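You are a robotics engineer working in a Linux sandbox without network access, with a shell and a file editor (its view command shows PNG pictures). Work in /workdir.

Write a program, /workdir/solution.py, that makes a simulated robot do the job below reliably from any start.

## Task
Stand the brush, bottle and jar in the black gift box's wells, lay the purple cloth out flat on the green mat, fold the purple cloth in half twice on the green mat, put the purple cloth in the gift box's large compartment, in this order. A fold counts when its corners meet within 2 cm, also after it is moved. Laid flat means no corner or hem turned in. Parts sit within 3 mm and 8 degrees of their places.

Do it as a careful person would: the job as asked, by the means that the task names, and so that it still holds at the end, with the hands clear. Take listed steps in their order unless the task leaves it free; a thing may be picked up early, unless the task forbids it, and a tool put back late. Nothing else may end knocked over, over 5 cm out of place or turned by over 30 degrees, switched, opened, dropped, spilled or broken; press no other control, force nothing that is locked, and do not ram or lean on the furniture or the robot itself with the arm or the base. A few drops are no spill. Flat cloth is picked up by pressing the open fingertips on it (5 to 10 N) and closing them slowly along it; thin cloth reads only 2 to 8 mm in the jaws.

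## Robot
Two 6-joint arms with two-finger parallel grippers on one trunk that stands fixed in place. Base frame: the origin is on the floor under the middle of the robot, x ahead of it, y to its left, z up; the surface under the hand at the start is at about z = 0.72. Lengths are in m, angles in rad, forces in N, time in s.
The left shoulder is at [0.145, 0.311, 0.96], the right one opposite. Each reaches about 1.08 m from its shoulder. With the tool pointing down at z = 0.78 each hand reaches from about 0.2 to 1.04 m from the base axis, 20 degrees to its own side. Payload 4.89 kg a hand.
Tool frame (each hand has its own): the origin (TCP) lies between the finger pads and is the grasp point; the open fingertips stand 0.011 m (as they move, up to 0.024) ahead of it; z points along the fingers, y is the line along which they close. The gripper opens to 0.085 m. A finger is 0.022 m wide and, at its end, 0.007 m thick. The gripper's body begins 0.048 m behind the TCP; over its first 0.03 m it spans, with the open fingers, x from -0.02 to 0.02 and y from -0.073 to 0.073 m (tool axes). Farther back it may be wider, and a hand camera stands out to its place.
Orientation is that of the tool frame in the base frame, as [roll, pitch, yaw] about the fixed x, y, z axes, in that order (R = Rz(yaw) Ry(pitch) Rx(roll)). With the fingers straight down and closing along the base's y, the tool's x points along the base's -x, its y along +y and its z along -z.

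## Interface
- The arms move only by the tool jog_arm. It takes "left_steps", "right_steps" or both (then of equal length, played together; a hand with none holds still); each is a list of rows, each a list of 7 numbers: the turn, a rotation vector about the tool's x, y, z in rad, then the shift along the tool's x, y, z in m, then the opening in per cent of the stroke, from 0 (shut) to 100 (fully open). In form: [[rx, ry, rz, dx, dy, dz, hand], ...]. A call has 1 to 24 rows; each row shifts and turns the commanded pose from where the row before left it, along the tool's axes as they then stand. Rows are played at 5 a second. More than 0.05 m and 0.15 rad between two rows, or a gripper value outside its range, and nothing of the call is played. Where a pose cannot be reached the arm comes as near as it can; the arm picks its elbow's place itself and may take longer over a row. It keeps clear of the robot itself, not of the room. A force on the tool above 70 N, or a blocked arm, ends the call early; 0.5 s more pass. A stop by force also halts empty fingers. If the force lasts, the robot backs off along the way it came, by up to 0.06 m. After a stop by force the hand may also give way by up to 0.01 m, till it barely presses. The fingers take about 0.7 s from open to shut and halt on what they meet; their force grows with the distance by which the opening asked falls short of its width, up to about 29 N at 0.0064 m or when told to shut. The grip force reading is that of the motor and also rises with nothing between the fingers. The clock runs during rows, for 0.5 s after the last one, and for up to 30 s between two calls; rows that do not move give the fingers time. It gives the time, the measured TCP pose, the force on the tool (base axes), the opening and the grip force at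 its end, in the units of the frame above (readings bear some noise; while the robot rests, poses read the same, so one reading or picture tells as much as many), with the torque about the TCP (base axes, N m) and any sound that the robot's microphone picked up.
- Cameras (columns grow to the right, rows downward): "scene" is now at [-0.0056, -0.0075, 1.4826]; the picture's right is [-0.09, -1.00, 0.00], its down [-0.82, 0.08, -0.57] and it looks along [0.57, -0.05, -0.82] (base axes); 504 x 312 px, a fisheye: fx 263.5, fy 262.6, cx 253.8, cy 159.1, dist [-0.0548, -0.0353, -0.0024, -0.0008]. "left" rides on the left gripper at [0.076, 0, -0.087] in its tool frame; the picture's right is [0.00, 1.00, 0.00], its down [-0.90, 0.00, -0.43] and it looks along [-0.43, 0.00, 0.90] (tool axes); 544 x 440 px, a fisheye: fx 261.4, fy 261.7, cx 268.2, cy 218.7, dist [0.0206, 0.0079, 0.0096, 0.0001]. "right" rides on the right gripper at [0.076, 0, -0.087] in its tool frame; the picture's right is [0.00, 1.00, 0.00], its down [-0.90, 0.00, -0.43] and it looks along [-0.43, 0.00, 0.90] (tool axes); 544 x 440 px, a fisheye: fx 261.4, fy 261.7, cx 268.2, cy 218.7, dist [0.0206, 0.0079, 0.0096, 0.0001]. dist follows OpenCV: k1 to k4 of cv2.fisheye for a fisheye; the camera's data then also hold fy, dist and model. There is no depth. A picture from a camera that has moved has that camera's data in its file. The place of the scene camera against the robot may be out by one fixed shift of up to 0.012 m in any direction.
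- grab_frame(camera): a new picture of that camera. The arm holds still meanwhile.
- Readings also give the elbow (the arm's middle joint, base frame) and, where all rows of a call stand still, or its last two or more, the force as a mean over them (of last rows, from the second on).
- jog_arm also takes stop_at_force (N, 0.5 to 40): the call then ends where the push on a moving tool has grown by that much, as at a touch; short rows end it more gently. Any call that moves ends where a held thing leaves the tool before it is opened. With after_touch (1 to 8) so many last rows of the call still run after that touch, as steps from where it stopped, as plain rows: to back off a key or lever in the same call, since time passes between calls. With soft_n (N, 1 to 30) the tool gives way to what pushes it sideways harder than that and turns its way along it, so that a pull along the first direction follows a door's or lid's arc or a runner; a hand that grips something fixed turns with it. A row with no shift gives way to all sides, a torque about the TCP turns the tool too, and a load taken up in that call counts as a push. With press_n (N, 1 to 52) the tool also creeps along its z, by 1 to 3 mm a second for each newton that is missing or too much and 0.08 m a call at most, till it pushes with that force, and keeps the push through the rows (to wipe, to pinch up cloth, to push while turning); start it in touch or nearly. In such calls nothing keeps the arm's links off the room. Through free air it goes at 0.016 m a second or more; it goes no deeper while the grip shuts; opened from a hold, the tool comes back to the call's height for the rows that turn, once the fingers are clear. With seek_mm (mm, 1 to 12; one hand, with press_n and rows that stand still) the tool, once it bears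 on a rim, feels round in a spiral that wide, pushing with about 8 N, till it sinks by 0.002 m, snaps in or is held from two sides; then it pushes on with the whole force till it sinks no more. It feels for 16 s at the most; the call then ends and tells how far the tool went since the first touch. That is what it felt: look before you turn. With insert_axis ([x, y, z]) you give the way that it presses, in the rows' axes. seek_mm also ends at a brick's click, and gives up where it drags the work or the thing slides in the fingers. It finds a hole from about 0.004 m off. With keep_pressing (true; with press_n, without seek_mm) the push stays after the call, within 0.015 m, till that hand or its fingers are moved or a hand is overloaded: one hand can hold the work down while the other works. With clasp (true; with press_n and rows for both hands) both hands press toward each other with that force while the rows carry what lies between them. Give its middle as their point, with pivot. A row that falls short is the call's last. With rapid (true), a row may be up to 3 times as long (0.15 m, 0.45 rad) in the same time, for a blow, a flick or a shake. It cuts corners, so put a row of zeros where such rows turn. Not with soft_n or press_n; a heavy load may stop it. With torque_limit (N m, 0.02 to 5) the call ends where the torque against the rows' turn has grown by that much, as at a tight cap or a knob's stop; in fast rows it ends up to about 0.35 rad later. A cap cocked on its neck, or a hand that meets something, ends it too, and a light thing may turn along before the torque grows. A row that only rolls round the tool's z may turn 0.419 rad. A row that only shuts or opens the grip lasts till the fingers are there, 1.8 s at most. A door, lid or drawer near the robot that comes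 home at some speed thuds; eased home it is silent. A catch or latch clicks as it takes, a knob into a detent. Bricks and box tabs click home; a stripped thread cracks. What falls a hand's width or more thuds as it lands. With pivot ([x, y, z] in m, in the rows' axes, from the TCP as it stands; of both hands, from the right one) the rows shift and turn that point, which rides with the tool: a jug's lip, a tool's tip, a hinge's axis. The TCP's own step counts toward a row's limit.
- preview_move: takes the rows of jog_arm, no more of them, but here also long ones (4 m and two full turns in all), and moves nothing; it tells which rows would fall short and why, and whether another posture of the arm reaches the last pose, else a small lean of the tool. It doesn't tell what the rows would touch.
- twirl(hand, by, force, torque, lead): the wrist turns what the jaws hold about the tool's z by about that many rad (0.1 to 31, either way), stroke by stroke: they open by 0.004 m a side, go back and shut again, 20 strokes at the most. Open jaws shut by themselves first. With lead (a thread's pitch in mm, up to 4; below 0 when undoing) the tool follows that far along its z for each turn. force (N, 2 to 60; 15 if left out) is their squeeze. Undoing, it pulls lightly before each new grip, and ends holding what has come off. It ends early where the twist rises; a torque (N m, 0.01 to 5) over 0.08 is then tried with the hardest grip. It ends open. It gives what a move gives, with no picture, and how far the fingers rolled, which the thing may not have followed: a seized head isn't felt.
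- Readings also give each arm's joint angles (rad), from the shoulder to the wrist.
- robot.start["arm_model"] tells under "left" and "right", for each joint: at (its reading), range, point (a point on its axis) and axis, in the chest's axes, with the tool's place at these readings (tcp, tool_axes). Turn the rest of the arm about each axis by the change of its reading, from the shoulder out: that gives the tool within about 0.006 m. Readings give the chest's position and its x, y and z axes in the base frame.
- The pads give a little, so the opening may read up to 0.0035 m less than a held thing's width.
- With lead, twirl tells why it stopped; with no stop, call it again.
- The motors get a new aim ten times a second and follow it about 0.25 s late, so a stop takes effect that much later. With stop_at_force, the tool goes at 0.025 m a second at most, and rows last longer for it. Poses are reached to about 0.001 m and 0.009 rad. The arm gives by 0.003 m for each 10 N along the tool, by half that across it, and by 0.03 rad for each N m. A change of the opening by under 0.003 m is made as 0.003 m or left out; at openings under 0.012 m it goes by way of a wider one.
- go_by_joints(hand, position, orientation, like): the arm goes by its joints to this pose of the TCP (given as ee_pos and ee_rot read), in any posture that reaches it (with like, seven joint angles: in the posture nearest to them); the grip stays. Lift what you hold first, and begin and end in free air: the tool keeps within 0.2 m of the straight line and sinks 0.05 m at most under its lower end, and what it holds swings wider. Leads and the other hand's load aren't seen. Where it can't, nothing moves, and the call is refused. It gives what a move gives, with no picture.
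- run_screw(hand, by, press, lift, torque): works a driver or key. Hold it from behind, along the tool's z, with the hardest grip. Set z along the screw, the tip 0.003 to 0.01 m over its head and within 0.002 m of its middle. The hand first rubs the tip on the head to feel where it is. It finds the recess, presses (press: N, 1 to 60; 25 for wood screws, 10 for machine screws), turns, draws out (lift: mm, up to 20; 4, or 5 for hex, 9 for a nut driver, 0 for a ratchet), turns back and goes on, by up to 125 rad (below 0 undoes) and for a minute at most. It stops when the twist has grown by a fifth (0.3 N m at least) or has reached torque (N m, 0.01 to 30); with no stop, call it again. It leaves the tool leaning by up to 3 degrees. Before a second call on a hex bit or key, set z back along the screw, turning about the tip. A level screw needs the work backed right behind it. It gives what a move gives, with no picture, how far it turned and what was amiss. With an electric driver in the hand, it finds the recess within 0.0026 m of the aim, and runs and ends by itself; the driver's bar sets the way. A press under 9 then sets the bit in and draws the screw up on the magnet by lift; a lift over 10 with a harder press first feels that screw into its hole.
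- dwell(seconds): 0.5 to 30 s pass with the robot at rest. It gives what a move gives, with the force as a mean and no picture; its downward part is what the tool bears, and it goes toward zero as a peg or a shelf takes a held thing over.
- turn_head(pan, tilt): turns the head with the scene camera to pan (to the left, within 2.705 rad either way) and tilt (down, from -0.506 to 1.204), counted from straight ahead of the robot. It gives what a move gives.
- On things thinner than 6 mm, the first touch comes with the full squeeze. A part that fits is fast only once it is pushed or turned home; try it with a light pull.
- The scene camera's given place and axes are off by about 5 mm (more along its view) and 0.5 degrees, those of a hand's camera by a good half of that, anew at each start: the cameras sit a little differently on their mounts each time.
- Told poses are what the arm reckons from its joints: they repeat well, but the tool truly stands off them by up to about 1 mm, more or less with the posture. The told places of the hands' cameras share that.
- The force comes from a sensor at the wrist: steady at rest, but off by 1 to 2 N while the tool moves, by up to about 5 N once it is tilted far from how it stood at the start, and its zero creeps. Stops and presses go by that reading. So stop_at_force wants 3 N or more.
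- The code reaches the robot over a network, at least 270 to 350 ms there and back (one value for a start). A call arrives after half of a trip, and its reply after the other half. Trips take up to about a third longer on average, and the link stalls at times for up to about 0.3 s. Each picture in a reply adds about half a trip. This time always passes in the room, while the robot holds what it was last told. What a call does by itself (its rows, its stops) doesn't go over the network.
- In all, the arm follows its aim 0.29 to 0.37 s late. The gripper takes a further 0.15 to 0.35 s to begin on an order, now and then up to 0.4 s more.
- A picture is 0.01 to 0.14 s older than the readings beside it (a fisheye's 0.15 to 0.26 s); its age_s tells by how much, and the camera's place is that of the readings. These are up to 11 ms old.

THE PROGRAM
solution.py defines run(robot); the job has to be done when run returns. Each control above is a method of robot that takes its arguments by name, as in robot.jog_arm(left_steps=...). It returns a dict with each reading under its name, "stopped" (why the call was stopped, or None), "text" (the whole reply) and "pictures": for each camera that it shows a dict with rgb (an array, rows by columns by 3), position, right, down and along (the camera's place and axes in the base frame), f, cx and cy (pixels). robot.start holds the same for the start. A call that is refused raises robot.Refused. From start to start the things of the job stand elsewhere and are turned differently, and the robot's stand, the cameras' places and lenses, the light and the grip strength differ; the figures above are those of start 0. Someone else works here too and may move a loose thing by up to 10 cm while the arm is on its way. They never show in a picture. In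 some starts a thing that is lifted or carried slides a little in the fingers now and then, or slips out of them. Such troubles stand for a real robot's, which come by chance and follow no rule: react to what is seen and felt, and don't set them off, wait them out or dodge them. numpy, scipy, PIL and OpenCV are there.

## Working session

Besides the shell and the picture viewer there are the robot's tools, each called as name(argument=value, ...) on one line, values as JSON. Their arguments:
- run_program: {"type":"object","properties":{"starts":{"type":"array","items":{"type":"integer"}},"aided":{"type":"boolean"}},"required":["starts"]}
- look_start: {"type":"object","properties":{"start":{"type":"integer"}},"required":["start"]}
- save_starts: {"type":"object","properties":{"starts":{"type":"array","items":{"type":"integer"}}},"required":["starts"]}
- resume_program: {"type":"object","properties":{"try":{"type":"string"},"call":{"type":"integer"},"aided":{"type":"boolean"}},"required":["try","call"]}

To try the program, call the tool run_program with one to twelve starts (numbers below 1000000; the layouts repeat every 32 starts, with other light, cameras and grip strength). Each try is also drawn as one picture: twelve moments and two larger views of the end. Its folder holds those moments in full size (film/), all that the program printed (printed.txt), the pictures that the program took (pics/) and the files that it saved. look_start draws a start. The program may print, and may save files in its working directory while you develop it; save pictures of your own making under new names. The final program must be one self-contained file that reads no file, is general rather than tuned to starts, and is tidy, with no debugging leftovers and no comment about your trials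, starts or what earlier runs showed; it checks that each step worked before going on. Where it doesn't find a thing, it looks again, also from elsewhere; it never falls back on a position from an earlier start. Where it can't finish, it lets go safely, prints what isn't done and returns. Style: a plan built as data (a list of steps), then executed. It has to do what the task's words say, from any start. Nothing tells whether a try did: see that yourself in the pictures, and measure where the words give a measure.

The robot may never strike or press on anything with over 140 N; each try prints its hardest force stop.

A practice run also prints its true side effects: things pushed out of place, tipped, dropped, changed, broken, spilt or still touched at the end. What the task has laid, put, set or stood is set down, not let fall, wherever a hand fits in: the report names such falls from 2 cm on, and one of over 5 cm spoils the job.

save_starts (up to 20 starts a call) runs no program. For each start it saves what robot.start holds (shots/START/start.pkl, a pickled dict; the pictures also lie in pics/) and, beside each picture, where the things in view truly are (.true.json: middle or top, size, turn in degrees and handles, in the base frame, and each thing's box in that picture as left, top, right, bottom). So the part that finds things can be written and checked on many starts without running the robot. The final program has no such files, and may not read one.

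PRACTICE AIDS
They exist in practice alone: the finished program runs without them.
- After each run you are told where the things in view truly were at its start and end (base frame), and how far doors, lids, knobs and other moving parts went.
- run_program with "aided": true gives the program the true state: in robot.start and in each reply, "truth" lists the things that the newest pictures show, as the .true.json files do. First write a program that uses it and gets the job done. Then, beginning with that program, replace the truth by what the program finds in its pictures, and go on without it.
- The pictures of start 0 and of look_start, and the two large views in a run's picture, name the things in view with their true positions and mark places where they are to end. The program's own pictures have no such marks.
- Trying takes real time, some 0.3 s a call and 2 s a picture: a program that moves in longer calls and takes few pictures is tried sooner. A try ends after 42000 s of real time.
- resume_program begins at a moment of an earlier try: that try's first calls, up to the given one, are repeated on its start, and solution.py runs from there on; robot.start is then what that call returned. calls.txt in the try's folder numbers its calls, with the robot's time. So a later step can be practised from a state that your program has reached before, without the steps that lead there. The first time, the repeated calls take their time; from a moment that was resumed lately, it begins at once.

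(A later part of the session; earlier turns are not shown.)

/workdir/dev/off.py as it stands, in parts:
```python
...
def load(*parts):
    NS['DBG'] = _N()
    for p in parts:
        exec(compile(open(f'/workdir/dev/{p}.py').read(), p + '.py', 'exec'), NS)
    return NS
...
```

```bash
cd /workdir; cat dev/core.py dev/plan.py; cat t/mock.py | head -150
```

```text
import contextlib
import copy
import functools
import itertools
from collections import namedtuple

import cv2
import numpy as np
from scipy import ndimage, optimize
from scipy.spatial.transform import Rotation

HANDS = ("left", "right")
OTHER = {"left": "right", "right": "left"}
TABLE = 0.72
UP = np.array([0.0, 0.0, 1.0])


class Trouble(Exception):
    """A step did not work out and has to be taken up again."""


# ---------------------------------------------------------------- geometry

def unit(v):
    v = np.asarray(v, float)
    return v / (np.linalg.norm(v) + 1e-12)


def length(v):
    return float(np.linalg.norm(v))


def wrap(angle, period=2 * np.pi):
    return (angle + period / 2) % period - period / 2


def heading(angle):
    return np.array([np.cos(angle), np.sin(angle)])


def bearing(v):
    return float(np.arctan2(v[1], v[0]))


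def leftward(v):
    return np.array([-v[1], v[0]])


def turned(vector):
    return Rotation.from_rotvec(vector).as_matrix()


def at_height(xy, z):
    xy = np.asarray(xy, float)
    return np.concatenate([xy, np.full(xy.shape[:-1] + (1,), z)], -1)


class Frame:
    """A place with three axes."""

    def __init__(self, place, axes):
        self.place, self.axes = np.asarray(place, float), np.asarray(axes, float)

    def __call__(self, points):
        return np.asarray(points, float) @ self.axes.T + self.place

    def __mul__(self, other):
        return Frame(self(other.place), self.axes @ other.axes)

    def inverse(self):
        return Frame(-self.place @ self.axes, self.axes.T)

    def nudged(self, change):
        """Shifted by the first three numbers and turned by the last three, in the base's axes."""
        return Frame(self.place + change[:3], turned(change[3:]) @ self.axes)

    def tilt(self):
        return float(np.arccos(np.clip(self.axes[2, 2], -1, 1)))


def pose(xy, z, yaw=0.0, lean=(0.0, 0.0)):
    """A hand's pose: its place, the way its camera faces, and the way its fingers lean off plumb."""
    return np.array([xy[0], xy[1], z, yaw, lean[0], lean[1]], float)


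def shifted(q, xy=(0.0, 0.0), z=0.0, yaw=0.0):
    return q + pose(xy, z, yaw)


def frame_of(q):
    return Frame(q[:3], turned([q[5], -q[4], 0.0]) @ turned(UP * q[3]) @ np.diag([-1.0, 1.0, -1.0]))


def pose_of(frame):
    along = frame.axes[:, 2]
    lean = unit(along[:2]) * np.arccos(np.clip(-along[2], -1, 1))
    plumb = turned([-lean[1], lean[0], 0.0]) @ frame.axes
    return pose(frame.place, frame.place[2], bearing(-plumb[:2, 0]), lean)


def refine(misfit, start, steps, rounds, scale=np.inf):
    """Gauss-Newton on misfit(x), which counts less and less beyond `scale`."""
    x = np.array(start, float)
    for _ in range(rounds):
        now = misfit(x)
        slopes = np.stack([misfit(x + step) - now for step in np.diag(steps)], 1)
        weights = 1 / np.sqrt(1 + (now / scale) ** 2)
        change = np.linalg.lstsq(slopes * weights[:, None], -now * weights, rcond=1e-4)[0]
        x += change / max(1.0, np.abs(change).max() / 12) * steps
        if np.abs(change).max() < 0.1:
            break
    return x


# ---------------------------------------------------------------- cameras

class View:
    """One fisheye picture with its camera's place."""

    WIDEST = 1.35            # the angle off its axis up to which the lens is described
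    tinge = (0.0, 0.0)  # dbg

    def __init__(self, picture, opening, tinge):
        self.rgb = np.ascontiguousarray(picture["rgb"])
        self.place = np.array(picture["position"], float)
        self.axes = np.array([picture["right"], picture["down"], picture["along"]], float).T
        self.focal = np.array([picture["f"], picture.get("fy", picture["f"])], float)
        self.middle = np.array([picture["cx"], picture["cy"]], float)
        self.dist = np.array(picture.get("dist", np.zeros(4)), float)
        self.opening, self.tinge = opening, tinge

    def remounted(self, error):
        """The same view from a camera that sits off by `error` (shift and turn in its own axes)."""
        view = copy.copy(self)
        view.place, view.axes = self.place + self.axes @ error[:3], self.axes @ turned(error[3:])
        return view

    def _bend(self, t):
        k, s = self.dist, t * t
        return t * (1 + s * (k[0] + s * (k[1] + s * (k[2] + s * k[3]))))

    def project(self, points):
        q = (np.asarray(points, float) - self.place) @ self.axes
        r = np.hypot(q[..., 0], q[..., 1]) + 1e-12
        t = np.minimum(np.arctan2(r, q[..., 2]), self.WIDEST)
        return q[..., :2] * (self._bend(t) / r)[..., None] * self.focal + self.middle

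    def cast(self, points, z):
        """Where the points appear on the level z."""
        rays = np.asarray(points, float) - self.place
        return (self.place + rays * ((z - self.place[2]) / np.minimum(rays[..., 2:], -1e-3)))[..., :2]

    def sample(self, image, points):
        px = self.project(points).astype(np.float32)
        return cv2.remap(image, px[..., 0], px[..., 1], cv2.INTER_LINEAR)

    def tints(self):
        """The logarithms of red over green, of blue over green, and of the brightness."""
        red, green, blue = np.log(cv2.GaussianBlur(self.rgb.astype(np.float32), (0, 0), 0.7) + 6).transpose(2, 0, 1)
        return red - green - self.tinge[0], blue - green - self.tinge[1], (red + green + blue) / 3

    def shows(self, points):
        """Which of the points lie in the picture, and not behind the camera's own gripper."""
        rows, columns = self.rgb.shape[:2]
        px = self.project(points)
        across, down = np.moveaxis((px - self.middle) / self.focal, -1, 0)
        seen = (px > 1).all(-1) & (px < (columns - 2, rows - 2)).all(-1) & (np.hypot(across, down) < 1.03)
        if self.opening is not None:
            across, gap = np.abs(across), self.opening / 0.27
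            seen &= (down < 0.05 + 0.7 * self.opening) | (across < gap - 0.02) & (down < 0.52) \
                | (across > gap + 0.14 + 1.2 * np.maximum(down - 0.1, 0)) & (down < 0.3)
        return seen


class Chart:
    """A square grid on a level; its columns run along x, its rows along y."""

    def __init__(self, centre, half, cell, z=TABLE):
        self.cell, self.z = cell, z
        self.size = int(round(2 * half / cell))
        self.origin = np.asarray(centre[:2], float) - half
        self.points = at_height(self.place(np.stack(np.meshgrid(*[np.arange(self.size)] * 2), -1)), z)

    def place(self, cells):
        return self.origin + np.asarray(cells, float) * self.cell

    def cells(self, xy):
        return (np.asarray(xy, float) - self.origin) / self.cell

    def patches(self, mask):
        """The outlines of the mask's patches with their areas, largest first."""
        outlines = cv2.findContours(mask.astype(np.uint8), cv2.RETR_EXTERNAL, cv2.CHAIN_APPROX_NONE)[0]
        found = [(self.place(outline[:, 0]), cv2.contourArea(outline) * self.cell ** 2) for outline in outlines]
        return sorted(found, key=lambda patch: -patch[1])


def rectangle_round(points):
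    """The corners of the least rectangle round the points, anticlockwise."""
    corners = cv2.boxPoints(cv2.minAreaRect((points * 1000).astype(np.float32))).astype(float) / 1000
    return corners if leftward(corners[1] - corners[0]) @ (corners[2] - corners[1]) > 0 else corners[::-1]


# ---------------------------------------------------------------- the plan

# `action` is told how often it has just failed. `put_down` frees the hands after a failure.
# Where the step cannot be done or spoils the work, the plan is taken up again at the aim `afresh`.
Step = namedtuple("Step", "aim action tries put_down afresh", defaults=[None])

LAY_OUT = "lay the purple cloth out flat on the green mat"


def make_plan(room):
    fitter, hands = Fitter(room), Pincher(room)
    spreader, folder = Spreader(hands), Folder(hands)
    DBG.folder = folder  # dbg
    return [
        Step("find the green mat and the gift box", room.survey, 4, fitter.put_down),
        Step("calibrate the hands' cameras", room.calibrate, 4, fitter.put_down),
        *(Step(f"stand the {part.name} in its well", functools.partial(fitter.stand, part), 10, fitter.put_down) for part in PARTS),
        Step(LAY_OUT, spreader.lay_flat, 3, spreader.put_down),
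        Step("fold the purple cloth in half", folder.fold_once, 4, spreader.put_down, LAY_OUT),
        Step("fold the purple cloth in half again", folder.fold_again, 4, spreader.put_down, LAY_OUT),
        Step("even up the layers of the purple cloth", folder.even_up, 4, spreader.put_down, LAY_OUT),
        Step("put the purple cloth in the large compartment", folder.stow, 4, spreader.put_down, LAY_OUT),
        Step("see that the parts still stand in their wells", fitter.review, 4, fitter.put_down),
    ]


def carry_out(plan, room):
    """Take the steps in order, trying again or going back after a failure; returns the aims that were not reached."""
    aims, index, attempt = [step.aim for step in plan], 0, 0
    while index < len(plan):
        step = plan[index]
        try:
            DBG.log("STEP", step.aim, attempt, "real", round(time.time() - DBG.t0))  # dbg
            step.action(attempt)
            index, attempt = index + 1, 0
        except Trouble as trouble:
            print(f"{step.aim}: {trouble}")
            DBG.log("TROUBLE", trouble)  # dbg
            with contextlib.suppress(Trouble):
                step.put_down()
            if isinstance(trouble, Stuck):
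                room.park()
            attempt += 1
            worn_out = isinstance(trouble, Spoilt) or attempt == step.tries
            if worn_out and step.afresh and room.has_time():
                index, attempt = aims.index(step.afresh), 0
            elif worn_out and step.aim.startswith("stand"): index, attempt = index + 1, 0  # dbg
            elif worn_out:
                break
    return aims[index:]


def run(robot):
    room = Workplace(robot)
    DBG.arms = room.arms; DBG.note(robot.start)  # dbg
    undone = carry_out(make_plan(room), room)
    room.park()
    print("Not done: " + "; ".join(undone) if undone else "Done.")
"""dry run of the cloth steps on a kinematic stand-in (no physics)"""
import sys, os, pickle, json, glob
import numpy as np
sys.path.insert(0,'/workdir/t')
os.makedirs('/tmp/mock_start4',exist_ok=True); os.chdir('/tmp/mock_start4')
src=open('/workdir/solution.py').read(); exec(compile(src,'solution.py','exec'),globals())
def truth_of(s):
    T={}
    for f in glob.glob(f'/workdir/shots/{s}/pics/*.true.json'):
        j=json.load(open(f))
        for t in (j if isinstance(j,list) else j['things']): T[t['name']]=t
    return T
class Mock:
    class Refused(Exception): pass
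    def __init__(s,n):
        s.start=pickle.load(open(f'/workdir/shots/{n}/start.pkl','rb')); s.r={k:v for k,v in s.start.items() if k!='pictures'}; s.worst=(9,); s.lean=0; s.short=0
    def reply(s,**k): return dict(s.r,text='',**k)
    def frame(s,h): return Frame(s.r[h+'_ee_pos'],Rotation.from_euler('xyz',s.r[h+'_ee_rot']).as_matrix())
    def jog_arm(s,**k):
        stopped=None; hands=[h for h in HANDS if h+'_steps' in k]
        for i in range(len(k[hands[0]+'_steps'])):
            for h in hands:
                row=np.array(k[h+'_steps'][i]); m=3 if k.get('rapid') else 1
                if length(row[:3])>0.15*m and not (length(row[:2])<1e-6 and abs(row[2])<0.419) or length(row[3:6])>0.05*m or not -1e-9<=row[6]<=100+1e-9: raise s.Refused(str(row))
                old=s.frame(h); f=old*Frame(row[3:6],turned(row[:3])); op=row[6]*0.00085
                if 'stop_at_force' in k and (f(UP*fingertip(op))[2]<TABLE+0.001 or f.place[2]>0.95 and i>2): stopped='touch'
                s.r[h+'_ee_pos']=f.place; s.r[h+'_ee_rot']=Rotation.from_matrix(f.axes).as_euler('xyz')
                s.r[h+'_opening']=max(op,0.0031); s.r[h+'_grasp_force']=20*(op==0)
                dy=wrap(pose_of(f)[3]-pose_of(old)[3]-s.arms.posture(h,pose_of(f))[0]+s.arms.posture(h,pose_of(old))[0])
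                j=list(s.r[h+'_joint angles']); j[6]+=dy*(1 if h=='left' else -1); s.r[h+'_joint angles']=j
                if os.environ.get('X') and (length(pose_of(f)[4:])>0.8 or s.arms.stretch(h,pose_of(f))>0.012): print(h,pose_of(f).round(2),round(s.arms.stretch(h,pose_of(f)),3),[x.name for x in traceback.extract_stack()[-8:-3]])
                s.lean=max(s.lean,length(pose_of(f)[4:])); s.short=max(s.short,s.arms.stretch(h,pose_of(f)))
            a=s.arms.apart({h:pose_of(s.frame(h)) for h in HANDS}); s.worst=min(s.worst,(round(a,3),traceback.extract_stack()[-5].name,traceback.extract_stack()[-6].name))
            if a<0 and os.environ.get('W'): print(round(a,3),traceback.extract_stack()[-5].name,traceback.extract_stack()[-6].name,[pose_of(s.frame(h)).round(2).tolist() for h in HANDS])
            s.r['t']+=0.2
            if stopped: break
        s.r['t']+=1
        return s.reply(stopped=stopped)
    def grab_frame(s,camera): return s.reply(pictures=s.start['pictures'],stopped=None)
    def turn_head(s,**k): return s.reply(stopped=None)
def poly(c,pts,room): 
    P=np.array([c+room.out*a+room.left*b for a,b in pts]); return Outline(np.vstack([np.linspace(a,b,40,endpoint=False) for a,b in zip(P,np.roll(P,-1,0))]),False)
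def setup(n):
    T=truth_of(n); r=Mock(n); room=Workplace(r); r.arms=room.arms; b=T['black gift box']; DBG.arms=room.arms; DBG.truth=T
    room.box=Frame(np.array(b['centre'])-UP*0.015,turned(UP*np.radians(b['yaw']))); room.mat=np.array(T['green mat']['top'][:2])
    room.to_box=max([heading(np.radians(T['green mat']['yaw'])+k*np.pi/2) for k in range(4)],key=lambda w:w@(room.box.place[:2]-room.mat))
    room.out=max(leftward(room.to_box),-leftward(room.to_box),key=lambda w:w[0]); room.left=leftward(room.out)
    room.box_hand='left' if room.to_box@room.left>0 else 'right'
    bd=T.get('care set board'); c=np.array(bd.get('centre',bd.get('top'))[:2]) if bd else room.mat+0.39*room.to_box
    room.board=at_height(c+oblong(BOARD[:2],0.005)[0]@np.array([heading(np.radians(bd['yaw'])),leftward(heading(np.radians(bd['yaw'])))] if bd else [room.to_box,room.out]),TABLE+0.008)
    return T,r,room
if __name__=='__main__':
  for n in map(int,sys.argv[1:]):
    T,r,room=setup(n); Workplace.PATIENCE=1e9; H=Pincher(room); S=Spreader(H); F=Folder(H); V['cap']=1e9; t0=time.time()
    for p in PARTS: room.parts[p.name]=Fitter(room).seat(p)
    h=SIDE/2; sq=[(h,h),(-h,h),(-h,-h),(h,-h)]; sg=1 if room.box_hand=='left' else -1
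    script=[lambda xy:poly(np.array(T['purple cloth']['centre'][:2]),[(0.1,0),(0,0.06),(-0.07,0),(0,-0.08)],room)]*2+[
      lambda xy:poly(xy,[(0,-0.3*sg),(0.06,-0.05*sg),(0,0.03*sg),(-0.06,-0.05*sg)],room),
      lambda xy:poly(xy,[(-0.06,0),(0.14,-0.19),(0.14,0.19)],room),
      lambda xy:poly(xy,[(h,0.1),(-h,0.1),(-h,-0.1),(h,-0.1)],room),
      lambda xy:poly(xy,[(0.1,h),(-0.13,h),(-0.13,-h),(0.1,-h)],room),
      ] if os.environ.get('FULL') else [lambda xy:poly(S.work_spot(),sq,room)]*2
    def rect(xy,lead,a,b):
        P=np.array([xy+lead*a*i+leftward(lead)*b*j for i,j in ((1,1),(-1,1),(-1,-1),(1,-1))]); return Outline(np.vstack([np.linspace(p,q,40,endpoint=False) for p,q in zip(P,np.roll(P,-1,0))]),False)
    def cloth_outline(views,near,*a,**k):
        xy=np.array(near[:2])
        if len(F.folds)==2: return rect(xy,F.folds[1],h/2,h/2)
        if len(F.folds)==1: return rect(xy,F.folds[0],h/2,h)
        return script.pop(0)(xy) if script else poly(xy,sq,room)
    marks=[]
    DBG.heights=lambda *a:None; Pincher.corner_heights=(lambda f:lambda s,o:f(s,o)*0)(Pincher.corner_heights)
    def log(*a):
        if a[0]=='TROUBLE': print('   ',n,a[1],[f.name for f in traceback.extract_tb(a[1].__traceback__)])
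        elif os.environ.get('L') and isinstance(a[0],str) and a[0].strip() in ('uncurl','lean','laying','slide','iron','take fold','stowing','stow hand','pat'):
            with np.printoptions(precision=2,suppress=True): print(*a)
    DBG.log=log
    def mark(t): marks.append('%s %.3f %.2f'%(t,r.worst[0],r.lean)); r.worst=(9,); r.lean=0
    st=Pincher.still_there; Pincher.still_there=lambda s,*a: st(s,*a) or True; room.find_box=lambda h:None; hr=F.hem_reaches; F.hem_reaches=lambda h:(hr(h),[0.13])[1]
    try:
        V.update(variant(int(os.environ.get('K',n)))); V["cap"]=1e9; S.lay_flat(0); o=H.find(); mark('flat')
        for i in range(4): S.iron(o,i); S.crimp(o,i); S.uncurl(o,i); o=H.find()
        mark("iron"); S.turn_over(o); mark("over"); H.seen_at=S.mat_spot(); F.fold_once(0); mark('f1'); F.fold_again(0); mark('f2'); F.even_up(0); mark('even'); F.stow(0); mark('stow'); res='ok'
    except Trouble as t: res=str(t)+str([f.name for f in traceback.extract_tb(t.__traceback__)])
    except IndexError: res='script ran out'
    Pincher.still_there=st
    print(n,res,len(script),'t',round(r.r['t']),' | '.join(marks),'short',round(r.short,3),'work',S.work_spot().round(2),'mat',room.mat.round(2),S.mat_spot().round(2),round(time.time()-t0))
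```

```bash
cd /workdir; cat > dev/build.py <<'EOF'
"""build the final program: python dev/build.py [out]"""
import ast, re, sys
parts = "core things sheet arms room parts pinch cloth fold plan".split()
DOC = '''"""Packs a gift box: stands a brush, a bottle and a jar in its wells, then lays a cloth out flat on a mat,
folds it in half twice and lays it in the large compartment.

The job is a list of steps (make_plan), which carry_out works through. Each step looks before it acts,
checks what it has done, and raises Trouble where it has to be taken up again.
"""
'''
texts = []
for p in parts:
    lines = [l for l in open(f'/workdir/dev/{p}.py').read().split('\n') if not l.rstrip().endswith('# dbg')]
    texts.append('\n'.join(lines).strip('\n'))
src = DOC + '\n\n\n'.join(texts) + '\n'
src = re.sub(r'\n{4,}', '\n\n\n', src)
ast.parse(src)
open(sys.argv[1] if len(sys.argv) > 1 else '/workdir/solution.py', 'w').write(src)
print(len(src.split('\n')), 'lines')
EOF
python dev/build.py; grep -n "DBG\|time\.\|dbg\|V\[" solution.py; grep -n "PATIENCE\|has_time" solution.py
cat > t/lint.py <<'EOF'
import ast, sys, builtins, collections
src=open(sys.argv[1]).read(); T=ast.parse(src)
loads=collections.Counter(n.id for n in ast.walk(T) if isinstance(n,ast.Name) and isinstance(n.ctx,ast.Load))
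attrs=collections.Counter(n.attr for n in ast.walk(T) if isinstance(n,ast.Attribute) and isinstance(n.ctx,ast.Load))
top=set()
for n in T.body:
    if isinstance(n,(ast.FunctionDef,ast.ClassDef)): top.add(n.name)
    elif isinstance(n,ast.Assign):
        for t in n.targets:
            for m in ast.walk(t):
                if isinstance(m,ast.Name): top.add(m.id)
    elif isinstance(n,(ast.Import,ast.ImportFrom)):
        for a in n.names: top.add(a.asname or a.name)
print('unused top', [t for t in top if not loads[t]])
for c in T.body:
    if isinstance(c,ast.ClassDef):
        for n in c.body:
            if isinstance(n,ast.FunctionDef) and not n.name.startswith('__') and not attrs[n.name]: print('unused method',c.name,n.name)
            if isinstance(n,ast.Assign):
                for t in n.targets:
                    for m in ast.walk(t):
                        if isinstance(m,ast.Name) and not attrs[m.id] and not loads[m.id]: print('unused const',c.name,m.id)
st={n.attr for n in ast.walk(T) if isinstance(n,ast.Attribute) and isinstance(n.ctx,ast.Store)}
print('attrs stored, never read',[a for a in st if not attrs[a]])
def fns(body):
    for n in body:
        if isinstance(n,ast.FunctionDef): yield n
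        elif isinstance(n,ast.ClassDef): yield from fns(n.body)
for f in fns(T.body):
    S={n.id for n in ast.walk(f) if isinstance(n,ast.Name) and isinstance(n.ctx,ast.Store)}
    A={n.arg for n in ast.walk(f) if isinstance(n,ast.arg)}
    D={n.name for n in ast.walk(f) if isinstance(n,(ast.FunctionDef,ast.ExceptHandler)) and n is not f and n.name}
    L={n.id for n in ast.walk(f) if isinstance(n,ast.Name) and isinstance(n.ctx,ast.Load)}
    u=[x for x in (S|A|D)-L if x not in('_','self')]
    if u: print('unused in',f.name,u)
    und=[x for x in L-S-A-D-top if not hasattr(builtins,x)]
    if und: print('UNDEFINED in',f.name,und)
print('longest line',max(map(len,src.split('\n'))))
EOF
python t/lint.py solution.py
```

```text
2280 lines
882:    PATIENCE = 2400          # the time after which the cloth is not laid out any more
895:    def has_time(self):
896:        return self.arms.readings["t"] < self.PATIENCE
1935:            if not self.room.has_time():
2268:            if worn_out and step.afresh and room.has_time():
unused top []
attrs stored, never read []
unused in fold_once ['tip']
longest line 160
```

```bash
cd /workdir; cat dev/arms.py dev/room.py
```

```text
# ---------------------------------------------------------------- the arms

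STROKE = 0.085


def fingertip(opening):
    """How far the fingertips stand ahead of the TCP."""
    return 0.024 - 0.013 * (max(opening - 0.01, 0) / 0.075) ** 2


def gripper_blocks(opening):
    """The gripper with its camera as blocks (low and high corner) in the tool's frame, for y >= 0."""
    tip, gap = fingertip(opening), opening / 2
    return np.array([[(-0.011, gap, tip - 0.038), (0.011, gap + 0.0075, tip)],
                     [(-0.014, gap, tip - 0.045), (0.014, gap + 0.016, tip - 0.026)],
                     [(-0.02, gap, -0.048), (0.02, gap + 0.031, tip - 0.045)],
                     [(-0.02, 0, -0.078), (0.02, max(gap + 0.031, 0.06), -0.048)],
                     [(-0.042, 0, -0.3), (0.042, 0.046, -0.078)],
                     [(0.04, 0, -0.13), (0.1, 0.025, -0.078)]])


def clearance(q, opening, points):
    """How far a gripper at q keeps from the points, and (but for its fingertips) from the table."""
    blocks, tool = gripper_blocks(opening), frame_of(q)
    middles, halves = blocks.mean(1), (blocks[:, 1] - blocks[:, 0]) / 2
    upward = tool.axes[2] * (1, np.sign(-tool.axes[2, 1]), 1)
    above = (q[2] + middles @ upward - halves @ np.abs(upward))[1:].min() - TABLE
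    local = tool.inverse()(points)
    local[:, 1] = np.abs(local[:, 1])
    outside = np.abs(local[:, None] - middles) - halves
    apart = np.linalg.norm(np.maximum(outside, 0), axis=2) + np.minimum(outside.max(2), 0)
    return min(above - 0.01, apart.min(initial=1.0))


class Slip(Trouble):
    """What a hand held has left it."""


class Stuck(Trouble):
    """An arm cannot go where it was to."""


class Arms:
    """Both arms, moved through poses in the base frame."""

    UPPER_ARM, FOREARM = 0.425, 0.3922
    REACH = 0.800            # shoulder to first wrist joint, a little short of a straight elbow
    FOLDED = 0.195           # the same with the elbow bent as far as it goes
    WRIST_SIDE, WRIST_OUT, WRIST_BACK = 0.1333, 0.0997, 0.242
    ROLL = 2.9

    def __init__(self, robot):
        self.robot = robot
        self.readings = dict(robot.start)
        self.grip = {hand: STROKE for hand in HANDS}
        self.mount = {camera: np.zeros(6) for camera in HANDS + ("scene",)}
        self.tinge = dict.fromkeys(self.mount, (0.0, 0.0))
        chest = np.array(robot.start["chest position"])
        self.shoulder = {hand: chest + robot.start["arm_model"][hand]["point"][0] for hand in HANDS}

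    def call(self, control, **arguments):
        try:
            reply = getattr(self.robot, control)(**arguments)
        except self.robot.Refused as refusal:
            raise Trouble(f"{control} was refused: {refusal}") from None
        self.readings.update(reply)
        DBG.note(reply)  # dbg
        return reply

    def look(self, camera):
        picture = self.call("grab_frame", camera=camera)["pictures"][camera]
        view = View(picture, self.opening(camera) if camera in HANDS else None, self.tinge[camera]).remounted(self.mount[camera])
        DBG.saw(self, camera, view)  # dbg
        return view

    def place(self, hand):
        return np.array(self.readings[hand + "_ee_pos"], float)

    def frame(self, hand):
        return Frame(self.place(hand), Rotation.from_euler("xyz", self.readings[hand + "_ee_rot"]).as_matrix())

    def opening(self, hand):
        return self.readings[hand + "_opening"]

    def squeeze(self, hand):
        return self.readings[hand + "_grasp_force"]

    def pose(self, hand):
        q = pose_of(self.frame(hand))
        roll = self.readings[hand + "_joint angles"][6] * (1 if hand == "left" else -1)
        about = self.posture(hand, q)[0] + roll
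        q[3] = about + wrap(q[3] - about)
        return q

    def posture(self, hand, q):
        """The way the arm points with the hand at q, and how far out and up its forearm ends."""
        along = frame_of(q).axes[:, 2]
        wrist = q[:3] - self.WRIST_BACK * along - self.shoulder[hand]
        side = self.WRIST_SIDE * (1 if hand == "left" else -1)
        azimuth = bearing(wrist) + np.arcsin(np.clip(side / length(wrist[:2]), -1, 1))
        joint = wrist - self.WRIST_OUT * unit(np.cross(along, at_height(leftward(heading(azimuth)), 0)))
        return azimuth, np.array([joint[:2] @ heading(azimuth), joint[2]])

    def stretch(self, hand, q):
        """By how much q is too far for the arm."""
        return length(self.posture(hand, q)[1]) - self.REACH

    def cramp(self, hand, q):
        """By how much q is too near for the arm."""
        return self.FOLDED - length(self.posture(hand, q)[1])

    def links(self, hand, q):
        """Points along the arm, from the shoulder to the wrist, with the hand at q."""
        azimuth, end = self.posture(hand, q)
        span = length(end)
        rise = np.arccos(np.clip((self.UPPER_ARM ** 2 + span ** 2 - self.FOREARM ** 2) / (2 * self.UPPER_ARM * span), -1, 1))
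        in_plane = np.linspace(self.UPPER_ARM * heading(bearing(end) + rise), end, 6)
        points = self.shoulder[hand] + in_plane @ np.array([at_height(heading(azimuth), 0), UP])
        aside = at_height(leftward(heading(azimuth)), 0) * self.WRIST_SIDE * (-1 if hand == "left" else 1)
        upper_arm = np.linspace(self.shoulder[hand], points[0], 4) + aside
        return np.vstack([upper_arm, points, points[-1] + aside / 2, points[-1] + aside, frame_of(q)(-UP * self.WRIST_BACK)])

    def clear_of(self, hand, q, opening, points):
        """How far the gripper and the arm keep from the points, with the hand at q."""
        free = clearance(q, opening, points)
        if length(q[4:]) > 0.4:
            free = min(free, np.linalg.norm(self.links(hand, q)[7:, None] - points, axis=2).min() - 0.075)
        return free

    def apart(self, poses):
        """How much room is left between the two arms with the hands at these poses."""
        gripper = np.array([(0, 0, 0), (0, 0.04, -0.06), (0, -0.04, -0.06), (0.08, 0, -0.1), (0, 0, -0.16)])
        radii = np.array([0.065] * 3 + [0.095] + [0.065] * 9 + [0.03, 0.04, 0.04, 0.04, 0.055])
        first, second = (np.vstack([self.links(hand, q), frame_of(q)(gripper)]) for hand, q in poses.items())
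        return (np.linalg.norm(first[:, None] - second, axis=2) - radii[:, None] - radii).min()

    def azimuth(self, hand, xy):
        return self.posture(hand, pose(xy, TABLE))[0]

    def unwound(self, hand, q, period=2 * np.pi):
        """Of the poses that do the same as q, the one that turns the wrist least."""
        ahead = self.posture(hand, q)[0]
        return shifted(q, yaw=ahead + wrap(q[3] - ahead, period) - q[3])

    def twist(self, hand, q):
        return abs(q[3] - self.posture(hand, q)[0])

    def leaned(self, hand, q, way=None, most=1.2):
        """q, leaning further (outward, or along `way`) just enough to be reached; None if that fails."""
        way = unit(q[:2] - self.shoulder[hand][:2]) if way is None else way

        def excess(lean):
            return self.stretch(hand, q + pose((0, 0), 0, 0, way * lean))
        if excess(0.0) <= 0:
            return q
        if excess(most) > 0:
            return None
        return q + pose((0, 0), 0, 0, way * optimize.brentq(excess, 0.0, most, xtol=1e-3))

    def drawn_in(self, hand, q):
        """q, drawn toward the shoulder as far as the arm needs to reach it."""
        inward = unit(self.shoulder[hand][:2] - q[:2])
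        return next((near for near in (shifted(q, inward * by) for by in np.arange(0, 0.3, 0.01)) if self.stretch(hand, near) <= 0), q)

    def within_reach(self, hand, q):
        """The nearest pose to q that the arm reaches: leaning outward, and drawn in if that is too little."""
        inward = unit(self.shoulder[hand][:2] - q[:2])
        q = q + pose((0, 0), 0, 0, inward * np.clip(self.cramp(hand, q) / self.WRIST_BACK, 0, 0.5))
        most = max(np.interp(q[2] - TABLE, (0.1, 0.18), (0.9, 1.2)) - length(q[4:]), 0.01)
        for step in range(150):
            reached = self.leaned(hand, shifted(q, inward * 0.004 * step), most=most)
            if reached is not None:
                ahead = self.posture(hand, reached)[0]
                return shifted(reached, yaw=np.clip(q[3], ahead - self.ROLL, ahead + self.ROLL) - q[3])
        return q

    def play(self, paths, **options):
        """Play one (pose, opening) a row for each hand named; returns why it stopped, or None."""
        rows = {hand: [] for hand in paths}
        for hand, path in paths.items():
            before = self.frame(hand)
            for q, opening in path:
                step = before.inverse() * frame_of(q)
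                rows[hand].append([*Rotation.from_matrix(step.axes).as_rotvec(), *step.place, 100 * opening / STROKE])
                before = frame_of(q)
        for first in range(0, len(next(iter(rows.values()))), 24):
            if first and any(length(self.place(hand) - path[first - 1][0][:3]) > 0.02 for hand, path in paths.items()):
                raise Stuck("an arm was held up on its way")
            reply = self.call("jog_arm", **{hand + "_steps": rows[hand][first:first + 24] for hand in rows}, **options)
            for hand, path in paths.items():
                self.grip[hand] = path[:first + 24][-1][1]
            if reply.get("stopped"):
                "as much as was asked" in reply["stopped"] or DBG.log("stopped", reply["stopped"][:130])  # dbg
                return reply["stopped"]
        return None

    def paths(self, routes, step=0.045):
        """Each hand's poses, row by row and in step with the other, from where it is through its route."""
        def steps(first, last):
            jumps = last - first
            count = max(np.linalg.norm(jumps[:, :3], axis=1).max() / step, np.linalg.norm(jumps[:, 3:], axis=1).max() / 0.13)
            return np.linspace(first, last, max(int(np.ceil(count - 0.01)), 1) + 1)[1:]

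        rows = [np.array([self.pose(hand) for hand in routes])]
        for leg in range(max(len(route) for route in routes.values())):
            for row in steps(rows[-1], np.array([route[min(leg, len(route) - 1)] for route in routes.values()])):
                rows += list(steps(rows[-1], np.array([self.within_reach(hand, q) for hand, q in zip(routes, row)])))
        return dict(zip(routes, map(list, np.swapaxes(rows, 0, 1))))

    def least_gap(self, routes):
        """How near these routes bring the arms to each other, where that is nearer than they are."""
        still, paths = {hand: self.pose(hand) for hand in HANDS}, self.paths(routes)
        gaps = np.array([self.apart({**still, **dict(zip(paths, row))}) for row in zip(*paths.values())])
        return gaps[gaps < gaps[0] - 0.01].min(initial=np.inf)

    def move(self, routes, grips=None, step=0.045, rest=0, **options):
        """Take each hand named through its list of poses; returns why it stopped, or None."""
        grips, paths = {**self.grip, **(grips or {})}, self.paths(routes, step)
        if self.least_gap(routes) < -0.025:
            raise Stuck("the arms would get in each other's way")
        paths = {hand: path[1:] + [path[-1]] * rest for hand, path in paths.items()}
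        stopped = self.play({hand: [(q, grips[hand]) for q in path] for hand, path in paths.items()}, **options)
        if stopped and "left the tool" in stopped:
            raise Slip("it slipped from the fingers")
        shortfall = max(length(self.place(hand) - paths[hand][-1][:3]) for hand in paths)
        if shortfall > 0.006 and not stopped: DBG.log("SHORT", {h: (np.round(self.pose(h), 3), np.round(paths[h][-1], 3)) for h in paths}, round(self.apart({h: self.pose(h) for h in HANDS}), 3), [l for l in self.readings["text"].split("\n") if "short" in l or "reach" in l or "block" in l])  # dbg
        if shortfall > 0.02 and "stop_at_force" not in options:
            raise Stuck("an arm was held up on its way")
        return stopped

    def go(self, hand, *route, grip=None, **options):
        return self.move({hand: route}, None if grip is None else {hand: grip}, **options)

    def set_grips(self, grips, rows=2):
        return self.play({hand: [(self.pose(hand), grip)] * rows for hand, grip in grips.items()})

    def raised(self, hand, z):
        """The hand's pose, lifted to z if it is lower."""
        return shifted(self.pose(hand), z=max(0.0, z - self.place(hand)[2]))

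# ---------------------------------------------------------------- the workplace

def free_from(obstacles, middle, way, half):
    """How far the obstacles keep from an oblong round `middle`, with its first side along `way`."""
    return (np.abs((obstacles[:, :2] - middle) @ np.transpose([way, leftward(way)])) - half).max(1).min()


class Workplace:
    """What is known of the table, and the ways of looking at it."""

    HIGH = TABLE + 0.38      # over everything on and beside the table
    LOW = TABLE + 0.14       # over everything on the box's board
    HANDY = 0.55             # how far ahead of the robot both hands work best
    TABLE_END = 0.745        # from the mat's middle, past the box; tall furniture stands beyond
    PATIENCE = 2400          # the time after which the cloth is not laid out any more

    def __init__(self, robot):
        self.arms = Arms(robot)
        self.mat = self.box = self.board = self.box_hand = None
        self.parts, self.filled = {}, set()
        self.dice = np.random.default_rng(0)

    @property
    def middle(self):
        """How far out from the mat's middle both hands work best."""
        return self.HANDY - self.mat @ self.out

    def has_time(self):
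        return self.arms.readings["t"] < self.PATIENCE

    def spot(self, out, along):
        """The place so far out from the mat's middle, and so far along toward the box."""
        return self.mat + out * self.out + along * self.to_box

    def parking(self, hand):
        """Where a hand waits: high up before its shoulder, and well aside of the mat."""
        aside = self.arms.shoulder[hand][1]
        if self.box_hand:
            aside = max(aside, self.spot(self.middle, 0.5 if hand == self.box_hand else -0.45)[1], key=lambda y: y * aside)
        return pose((0.5, aside), self.HIGH + 0.08)

    def route(self, hand, q, aside):
        """A way to q over everything on the table; it rises and sinks so far `aside`, toward the arm's own side."""
        arms, now = self.arms, self.arms.pose(hand)
        z = max(q[2], self.HIGH if length(now[:2] - q[:2]) > 0.33 or now[2] > self.HIGH else self.LOW)
        if not aside:
            return [arms.drawn_in(hand, arms.raised(hand, z)), arms.drawn_in(hand, shifted(q, z=z - q[2])), q]
        side = np.array([0.0, np.copysign(aside, arms.shoulder[hand][1])])
        ends = [shifted(each, z=max(self.LOW - each[2], 0.0)) for each in (now, q)]
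        first, last = (shifted(each, side * (each[2] < self.HIGH)) for each in ends)
        over = [arms.drawn_in(hand, shifted(each, z=max(z - each[2], 0.0))) for each in (first, last)]
        return [ends[0], first, *over, last, ends[1], q]

    def best_routes(self, *choices):
        """The routes, to one of these choices of {hand: pose}, that keep the arms well apart with the least detour."""
        options = []
        for aside, poses in itertools.product((0.0, 0.12, 0.22), choices):
            routes = {hand: self.route(hand, q, aside) for hand, q in poses.items()}
            options.append((min(self.arms.least_gap(routes), 0.025) - 0.04 * aside, routes))
            if options[-1][0] > 0.02:
                break
        return max(options, key=lambda each: each[0])[1]

    def bring(self, poses, grip=None, staying=()):
        """Take hands to their poses, clear of each other; park any other that is not `staying`."""
        arms, parked = self.arms, {hand: self.parking(hand) for hand in HANDS if hand not in staying}
        parkers = {hand: q for hand, q in parked.items() if hand not in poses and length(arms.pose(hand) - q) > 0.03}
        if parkers and poses and arms.least_gap({hand: self.route(hand, q, 0.0) for hand, q in {**poses, **parkers}.items()}) < 0.03:
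            arms.move(self.best_routes(parkers, parked), rest=2)
            parkers = {}
        if poses or parkers:
            arms.move(self.best_routes({**poses, **parkers}), None if grip is None else dict.fromkeys(poses, grip), rest=2)

    def park(self):
        """Take both hands out of the way; one after the other where they hinder each other."""
        arms = self.arms
        try:
            return self.bring({})
        except Stuck:
            pass
        for aside in (0.22, 0.0, 0.12):
            for hand in sorted(HANDS, key=lambda hand: arms.place(hand)[0]):
                with contextlib.suppress(Trouble):
                    arms.move({hand: self.route(hand, self.parking(hand), aside)})

    def crowding(self, hand, q):
        """How deep the arm would come into the room beside the table, or into the other arm's, with the hand at q."""
        points = self.arms.links(hand, q)
        beyond = (points[:, :2] - self.mat) @ self.to_box - self.TABLE_END + 0.08
        return max(0.0, np.minimum(beyond, self.HIGH - points[:, 2]).max(), 0.38 - length(q[:2] - self.arms.shoulder[OTHER[hand]][:2]))

    def handiest(self, xy):
        """The hand that works at xy with the least strain."""
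        def strain(hand):
            q = pose(xy, TABLE + 0.05)
            return self.arms.stretch(hand, q) + 1.5 * self.crowding(hand, self.arms.within_reach(hand, q))
        return min(HANDS, key=strain)

    def views_of(self, hand, xy, z, turns):
        """Pictures with the hand above xy and its wrist turned several ways."""
        arms = self.arms
        ahead = arms.azimuth(hand, xy)
        turns = sorted(turns, reverse=bool(arms.pose(hand)[3] > ahead))
        views = []
        for turn in turns:
            self.bring({hand: pose(xy, z, ahead + turn)}, arms.grip[hand] if arms.squeeze(hand) > 3 else STROKE)
            views.append(arms.look(hand))
        return views

    def head_views(self, pans=(0.45, -0.45, 0.0), tilt=0.92):
        self.park()
        views = []
        for pan in pans:
            self.arms.call("turn_head", pan=pan, tilt=tilt)
            views.append(self.arms.look("scene"))
        return views

    def survey(self, attempt):
        """Find the mat, the box and its board with the head's camera."""
        views = self.head_views(np.array([0.45, -0.45, 0.0]) * (1 + 0.5 * attempt), 0.92 + 0.15 * (-1) ** attempt * attempt)
        corners = mat_corners(views)
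        if corners is None:
            raise Trouble("the green mat is not in sight")
        self.mat = corners.mean(0)
        score, self.box = max((box_roughly(view, self.mat, 0.6) for view in views), key=lambda found: found[0])
        if score < 0.5:
            raise Trouble("the gift box is not in sight")
        self.board = board_edge(views, self.box.place)
        ways = [unit(side) for side in corners - np.roll(corners, 1, 0)]
        self.to_box = max(ways, key=lambda way: way @ (self.box.place[:2] - self.mat))
        self.out = max(leftward(self.to_box), -leftward(self.to_box), key=lambda way: way[0])
        self.left = leftward(self.out)
        self.box_hand = "left" if self.to_box @ self.left > 0 else "right"
        DBG.log("mat", self.mat, "out", self.out, "box", score, self.box.place)  # dbg

    def calibrate(self, attempt):
        """Measure how each hand's camera sits on its mount, and its colour cast, from views of the mat; then the mat."""
        arms, corrected = self.arms, []
        for hand in HANDS:
            offset = self.mat - arms.shoulder[hand][:2]
            centre = self.mat - unit(offset) * np.clip(length(offset) - 0.65, -0.06, 0.12)
            arms.mount[hand], arms.tinge[hand], views = np.zeros(6), (0.0, 0.0), []
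            for turn, aside, height in ((-2.0, 0.07, 0.28), (0.0, -0.07, 0.28), (2.0, 0.07, 0.28), (2.2, -0.05, 0.14),
                                        (0.7, 0.06, 0.14), (-0.7, -0.06, 0.14), (-2.2, 0.0, 0.14)):
                xy = centre + aside * leftward(unit(offset))
                views += self.views_of(hand, xy, TABLE + height + 0.01 * attempt, [turn])
            error = mount_error(views, centre)
            DBG.log("mount", hand, error * 1000)  # dbg
            if length(error[:3]) > 0.016 or length(error[3:]) > 0.035:
                raise Trouble(f"the {hand} camera's views of the mat do not agree")
            arms.mount[hand], arms.tinge[hand] = error, colour_cast(views)
            DBG.log("tinge", np.round(arms.tinge[hand], 2))  # dbg
            corrected += [view.remounted(error) for view in views[:3]]
        corners = mat_corners(corrected)
        if corners is not None and length(corners.mean(0) - self.mat) < 0.03:
            self.mat = corners.mean(0)

    def spot_box(self, hand, attempt):
        """Roughly where the box has gone, as seen from high above it or else by the head."""
        views = self.head_views() if attempt % 2 else self.views_of(hand, self.box.place[:2], self.HIGH, [0.75 * attempt])
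        score, box = max((box_roughly(view, self.box.place, 0.17) for view in views), key=lambda found: found[0])
        DBG.log("spot box", score, box.place)  # dbg
        return box if score > 0.4 else self.box

    def find_box(self, hand):
        """Measure where the box stands now, looking wider for it if it has gone from its place."""
        guess = self.box
        for attempt in range(4):
            views = self.views_of(hand, guess((0.09, 0.0, 0.0))[:2], self.LOW + 0.01, (-1.57, 0.0, 1.57))
            box, share = box_nearby(views, guess, self.filled)
            DBG.box(box, share)  # dbg
            if share > 0.55 and length(box.place - guess.place) < 0.03:
                for part in PARTS:
                    if part.well in self.filled:
                        self.parts[part.name] = box * self.box.inverse() * self.parts[part.name]
                self.box = box
                return views
            guess = box if share > 0.55 else self.spot_box(hand, attempt)
        raise Trouble("the gift box could not be measured")

    def find_part(self, part):
        """Find roughly where a part is, with ever wider looks."""
        known = self.parts.get(part.name)
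        centre = self.box.place[:2] if known is None else known.place[:2]
        away = unit(centre - self.arms.shoulder[self.handiest(centre)][:2])
        for xy in (centre, centre + 0.15 * away, (centre + self.mat) / 2, centre - 0.15 * away):
            views = self.views_of(self.handiest(xy), xy, self.HIGH - 0.03, (-2.0, 0.0, 2.0))
            for each in PARTS:
                if each is part or each.name not in self.parts:
                    frame, overlap = spot_part(each, views, xy, 0.42)
                    DBG.part("spot", each, frame, overlap)  # dbg
                    if overlap > 0.45:
                        self.parts[each.name] = frame
                    elif each is part:
                        self.parts.pop(part.name, None)
            if part.name in self.parts:
                return
        raise Trouble(f"the {part.name} is not in sight")

    def measure_part(self, part, hand):
        """Measure a part from close by; False if it is not near where it was last seen."""
        for _ in range(3):
            xy = self.parts[part.name](UP * part.height / 2)[:2]
            views = self.views_of(hand, xy, self.LOW, (-1.57, 0.0, 1.57))
            frame, overlap = spot_part(part, views, xy, 0.14)
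            if overlap > 0.45:
                frame, overlap = part_closely(part, views, frame, (1.5, 0.8))
            DBG.part("measure", part, frame, overlap)  # dbg
            if overlap <= 0.45:
                return False
            self.parts[part.name] = frame
            if length(frame(UP * part.height / 2)[:2] - xy) < 0.025 and overlap > 0.58:
                return True
        return False

    def floor(self, xy):
        """How far above the table the fingertips would come to bear at xy."""
        inside = (np.abs(self.box.inverse()(at_height(xy, TABLE))[:2]) < BOX[:2] / 2).all()
        return self.box(COMPARTMENT)[2] - TABLE if inside else 0.0

    def obstacles(self, but=None):
        """Points on the box, the parts and the board; for work on a part, without that part and the board."""
        rim = oblong(BOX[:2] - BOX_WALL, 0.004)[0]
        clouds = [self.box(at_height(rim, z)) for z in (BOX[2], BOX[2] - 0.012)] + [self.board] * (but is None)
        for part in PARTS:
            if part is not but and part.name in self.parts:
                points = np.vstack([piece.points for piece in part.pieces])
                if not part.round:
                    points = at_height(oblong((part.width, 0.1), 0.005)[0], part.height)
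                clouds.append(self.parts[part.name](points))
        return np.vstack(clouds)

    def within_mat(self, points):
        """How far the points keep within the mat's edges."""
        return (MAT / 2 - np.abs((points - self.mat) @ np.transpose([self.out, self.to_box]))).min()
```

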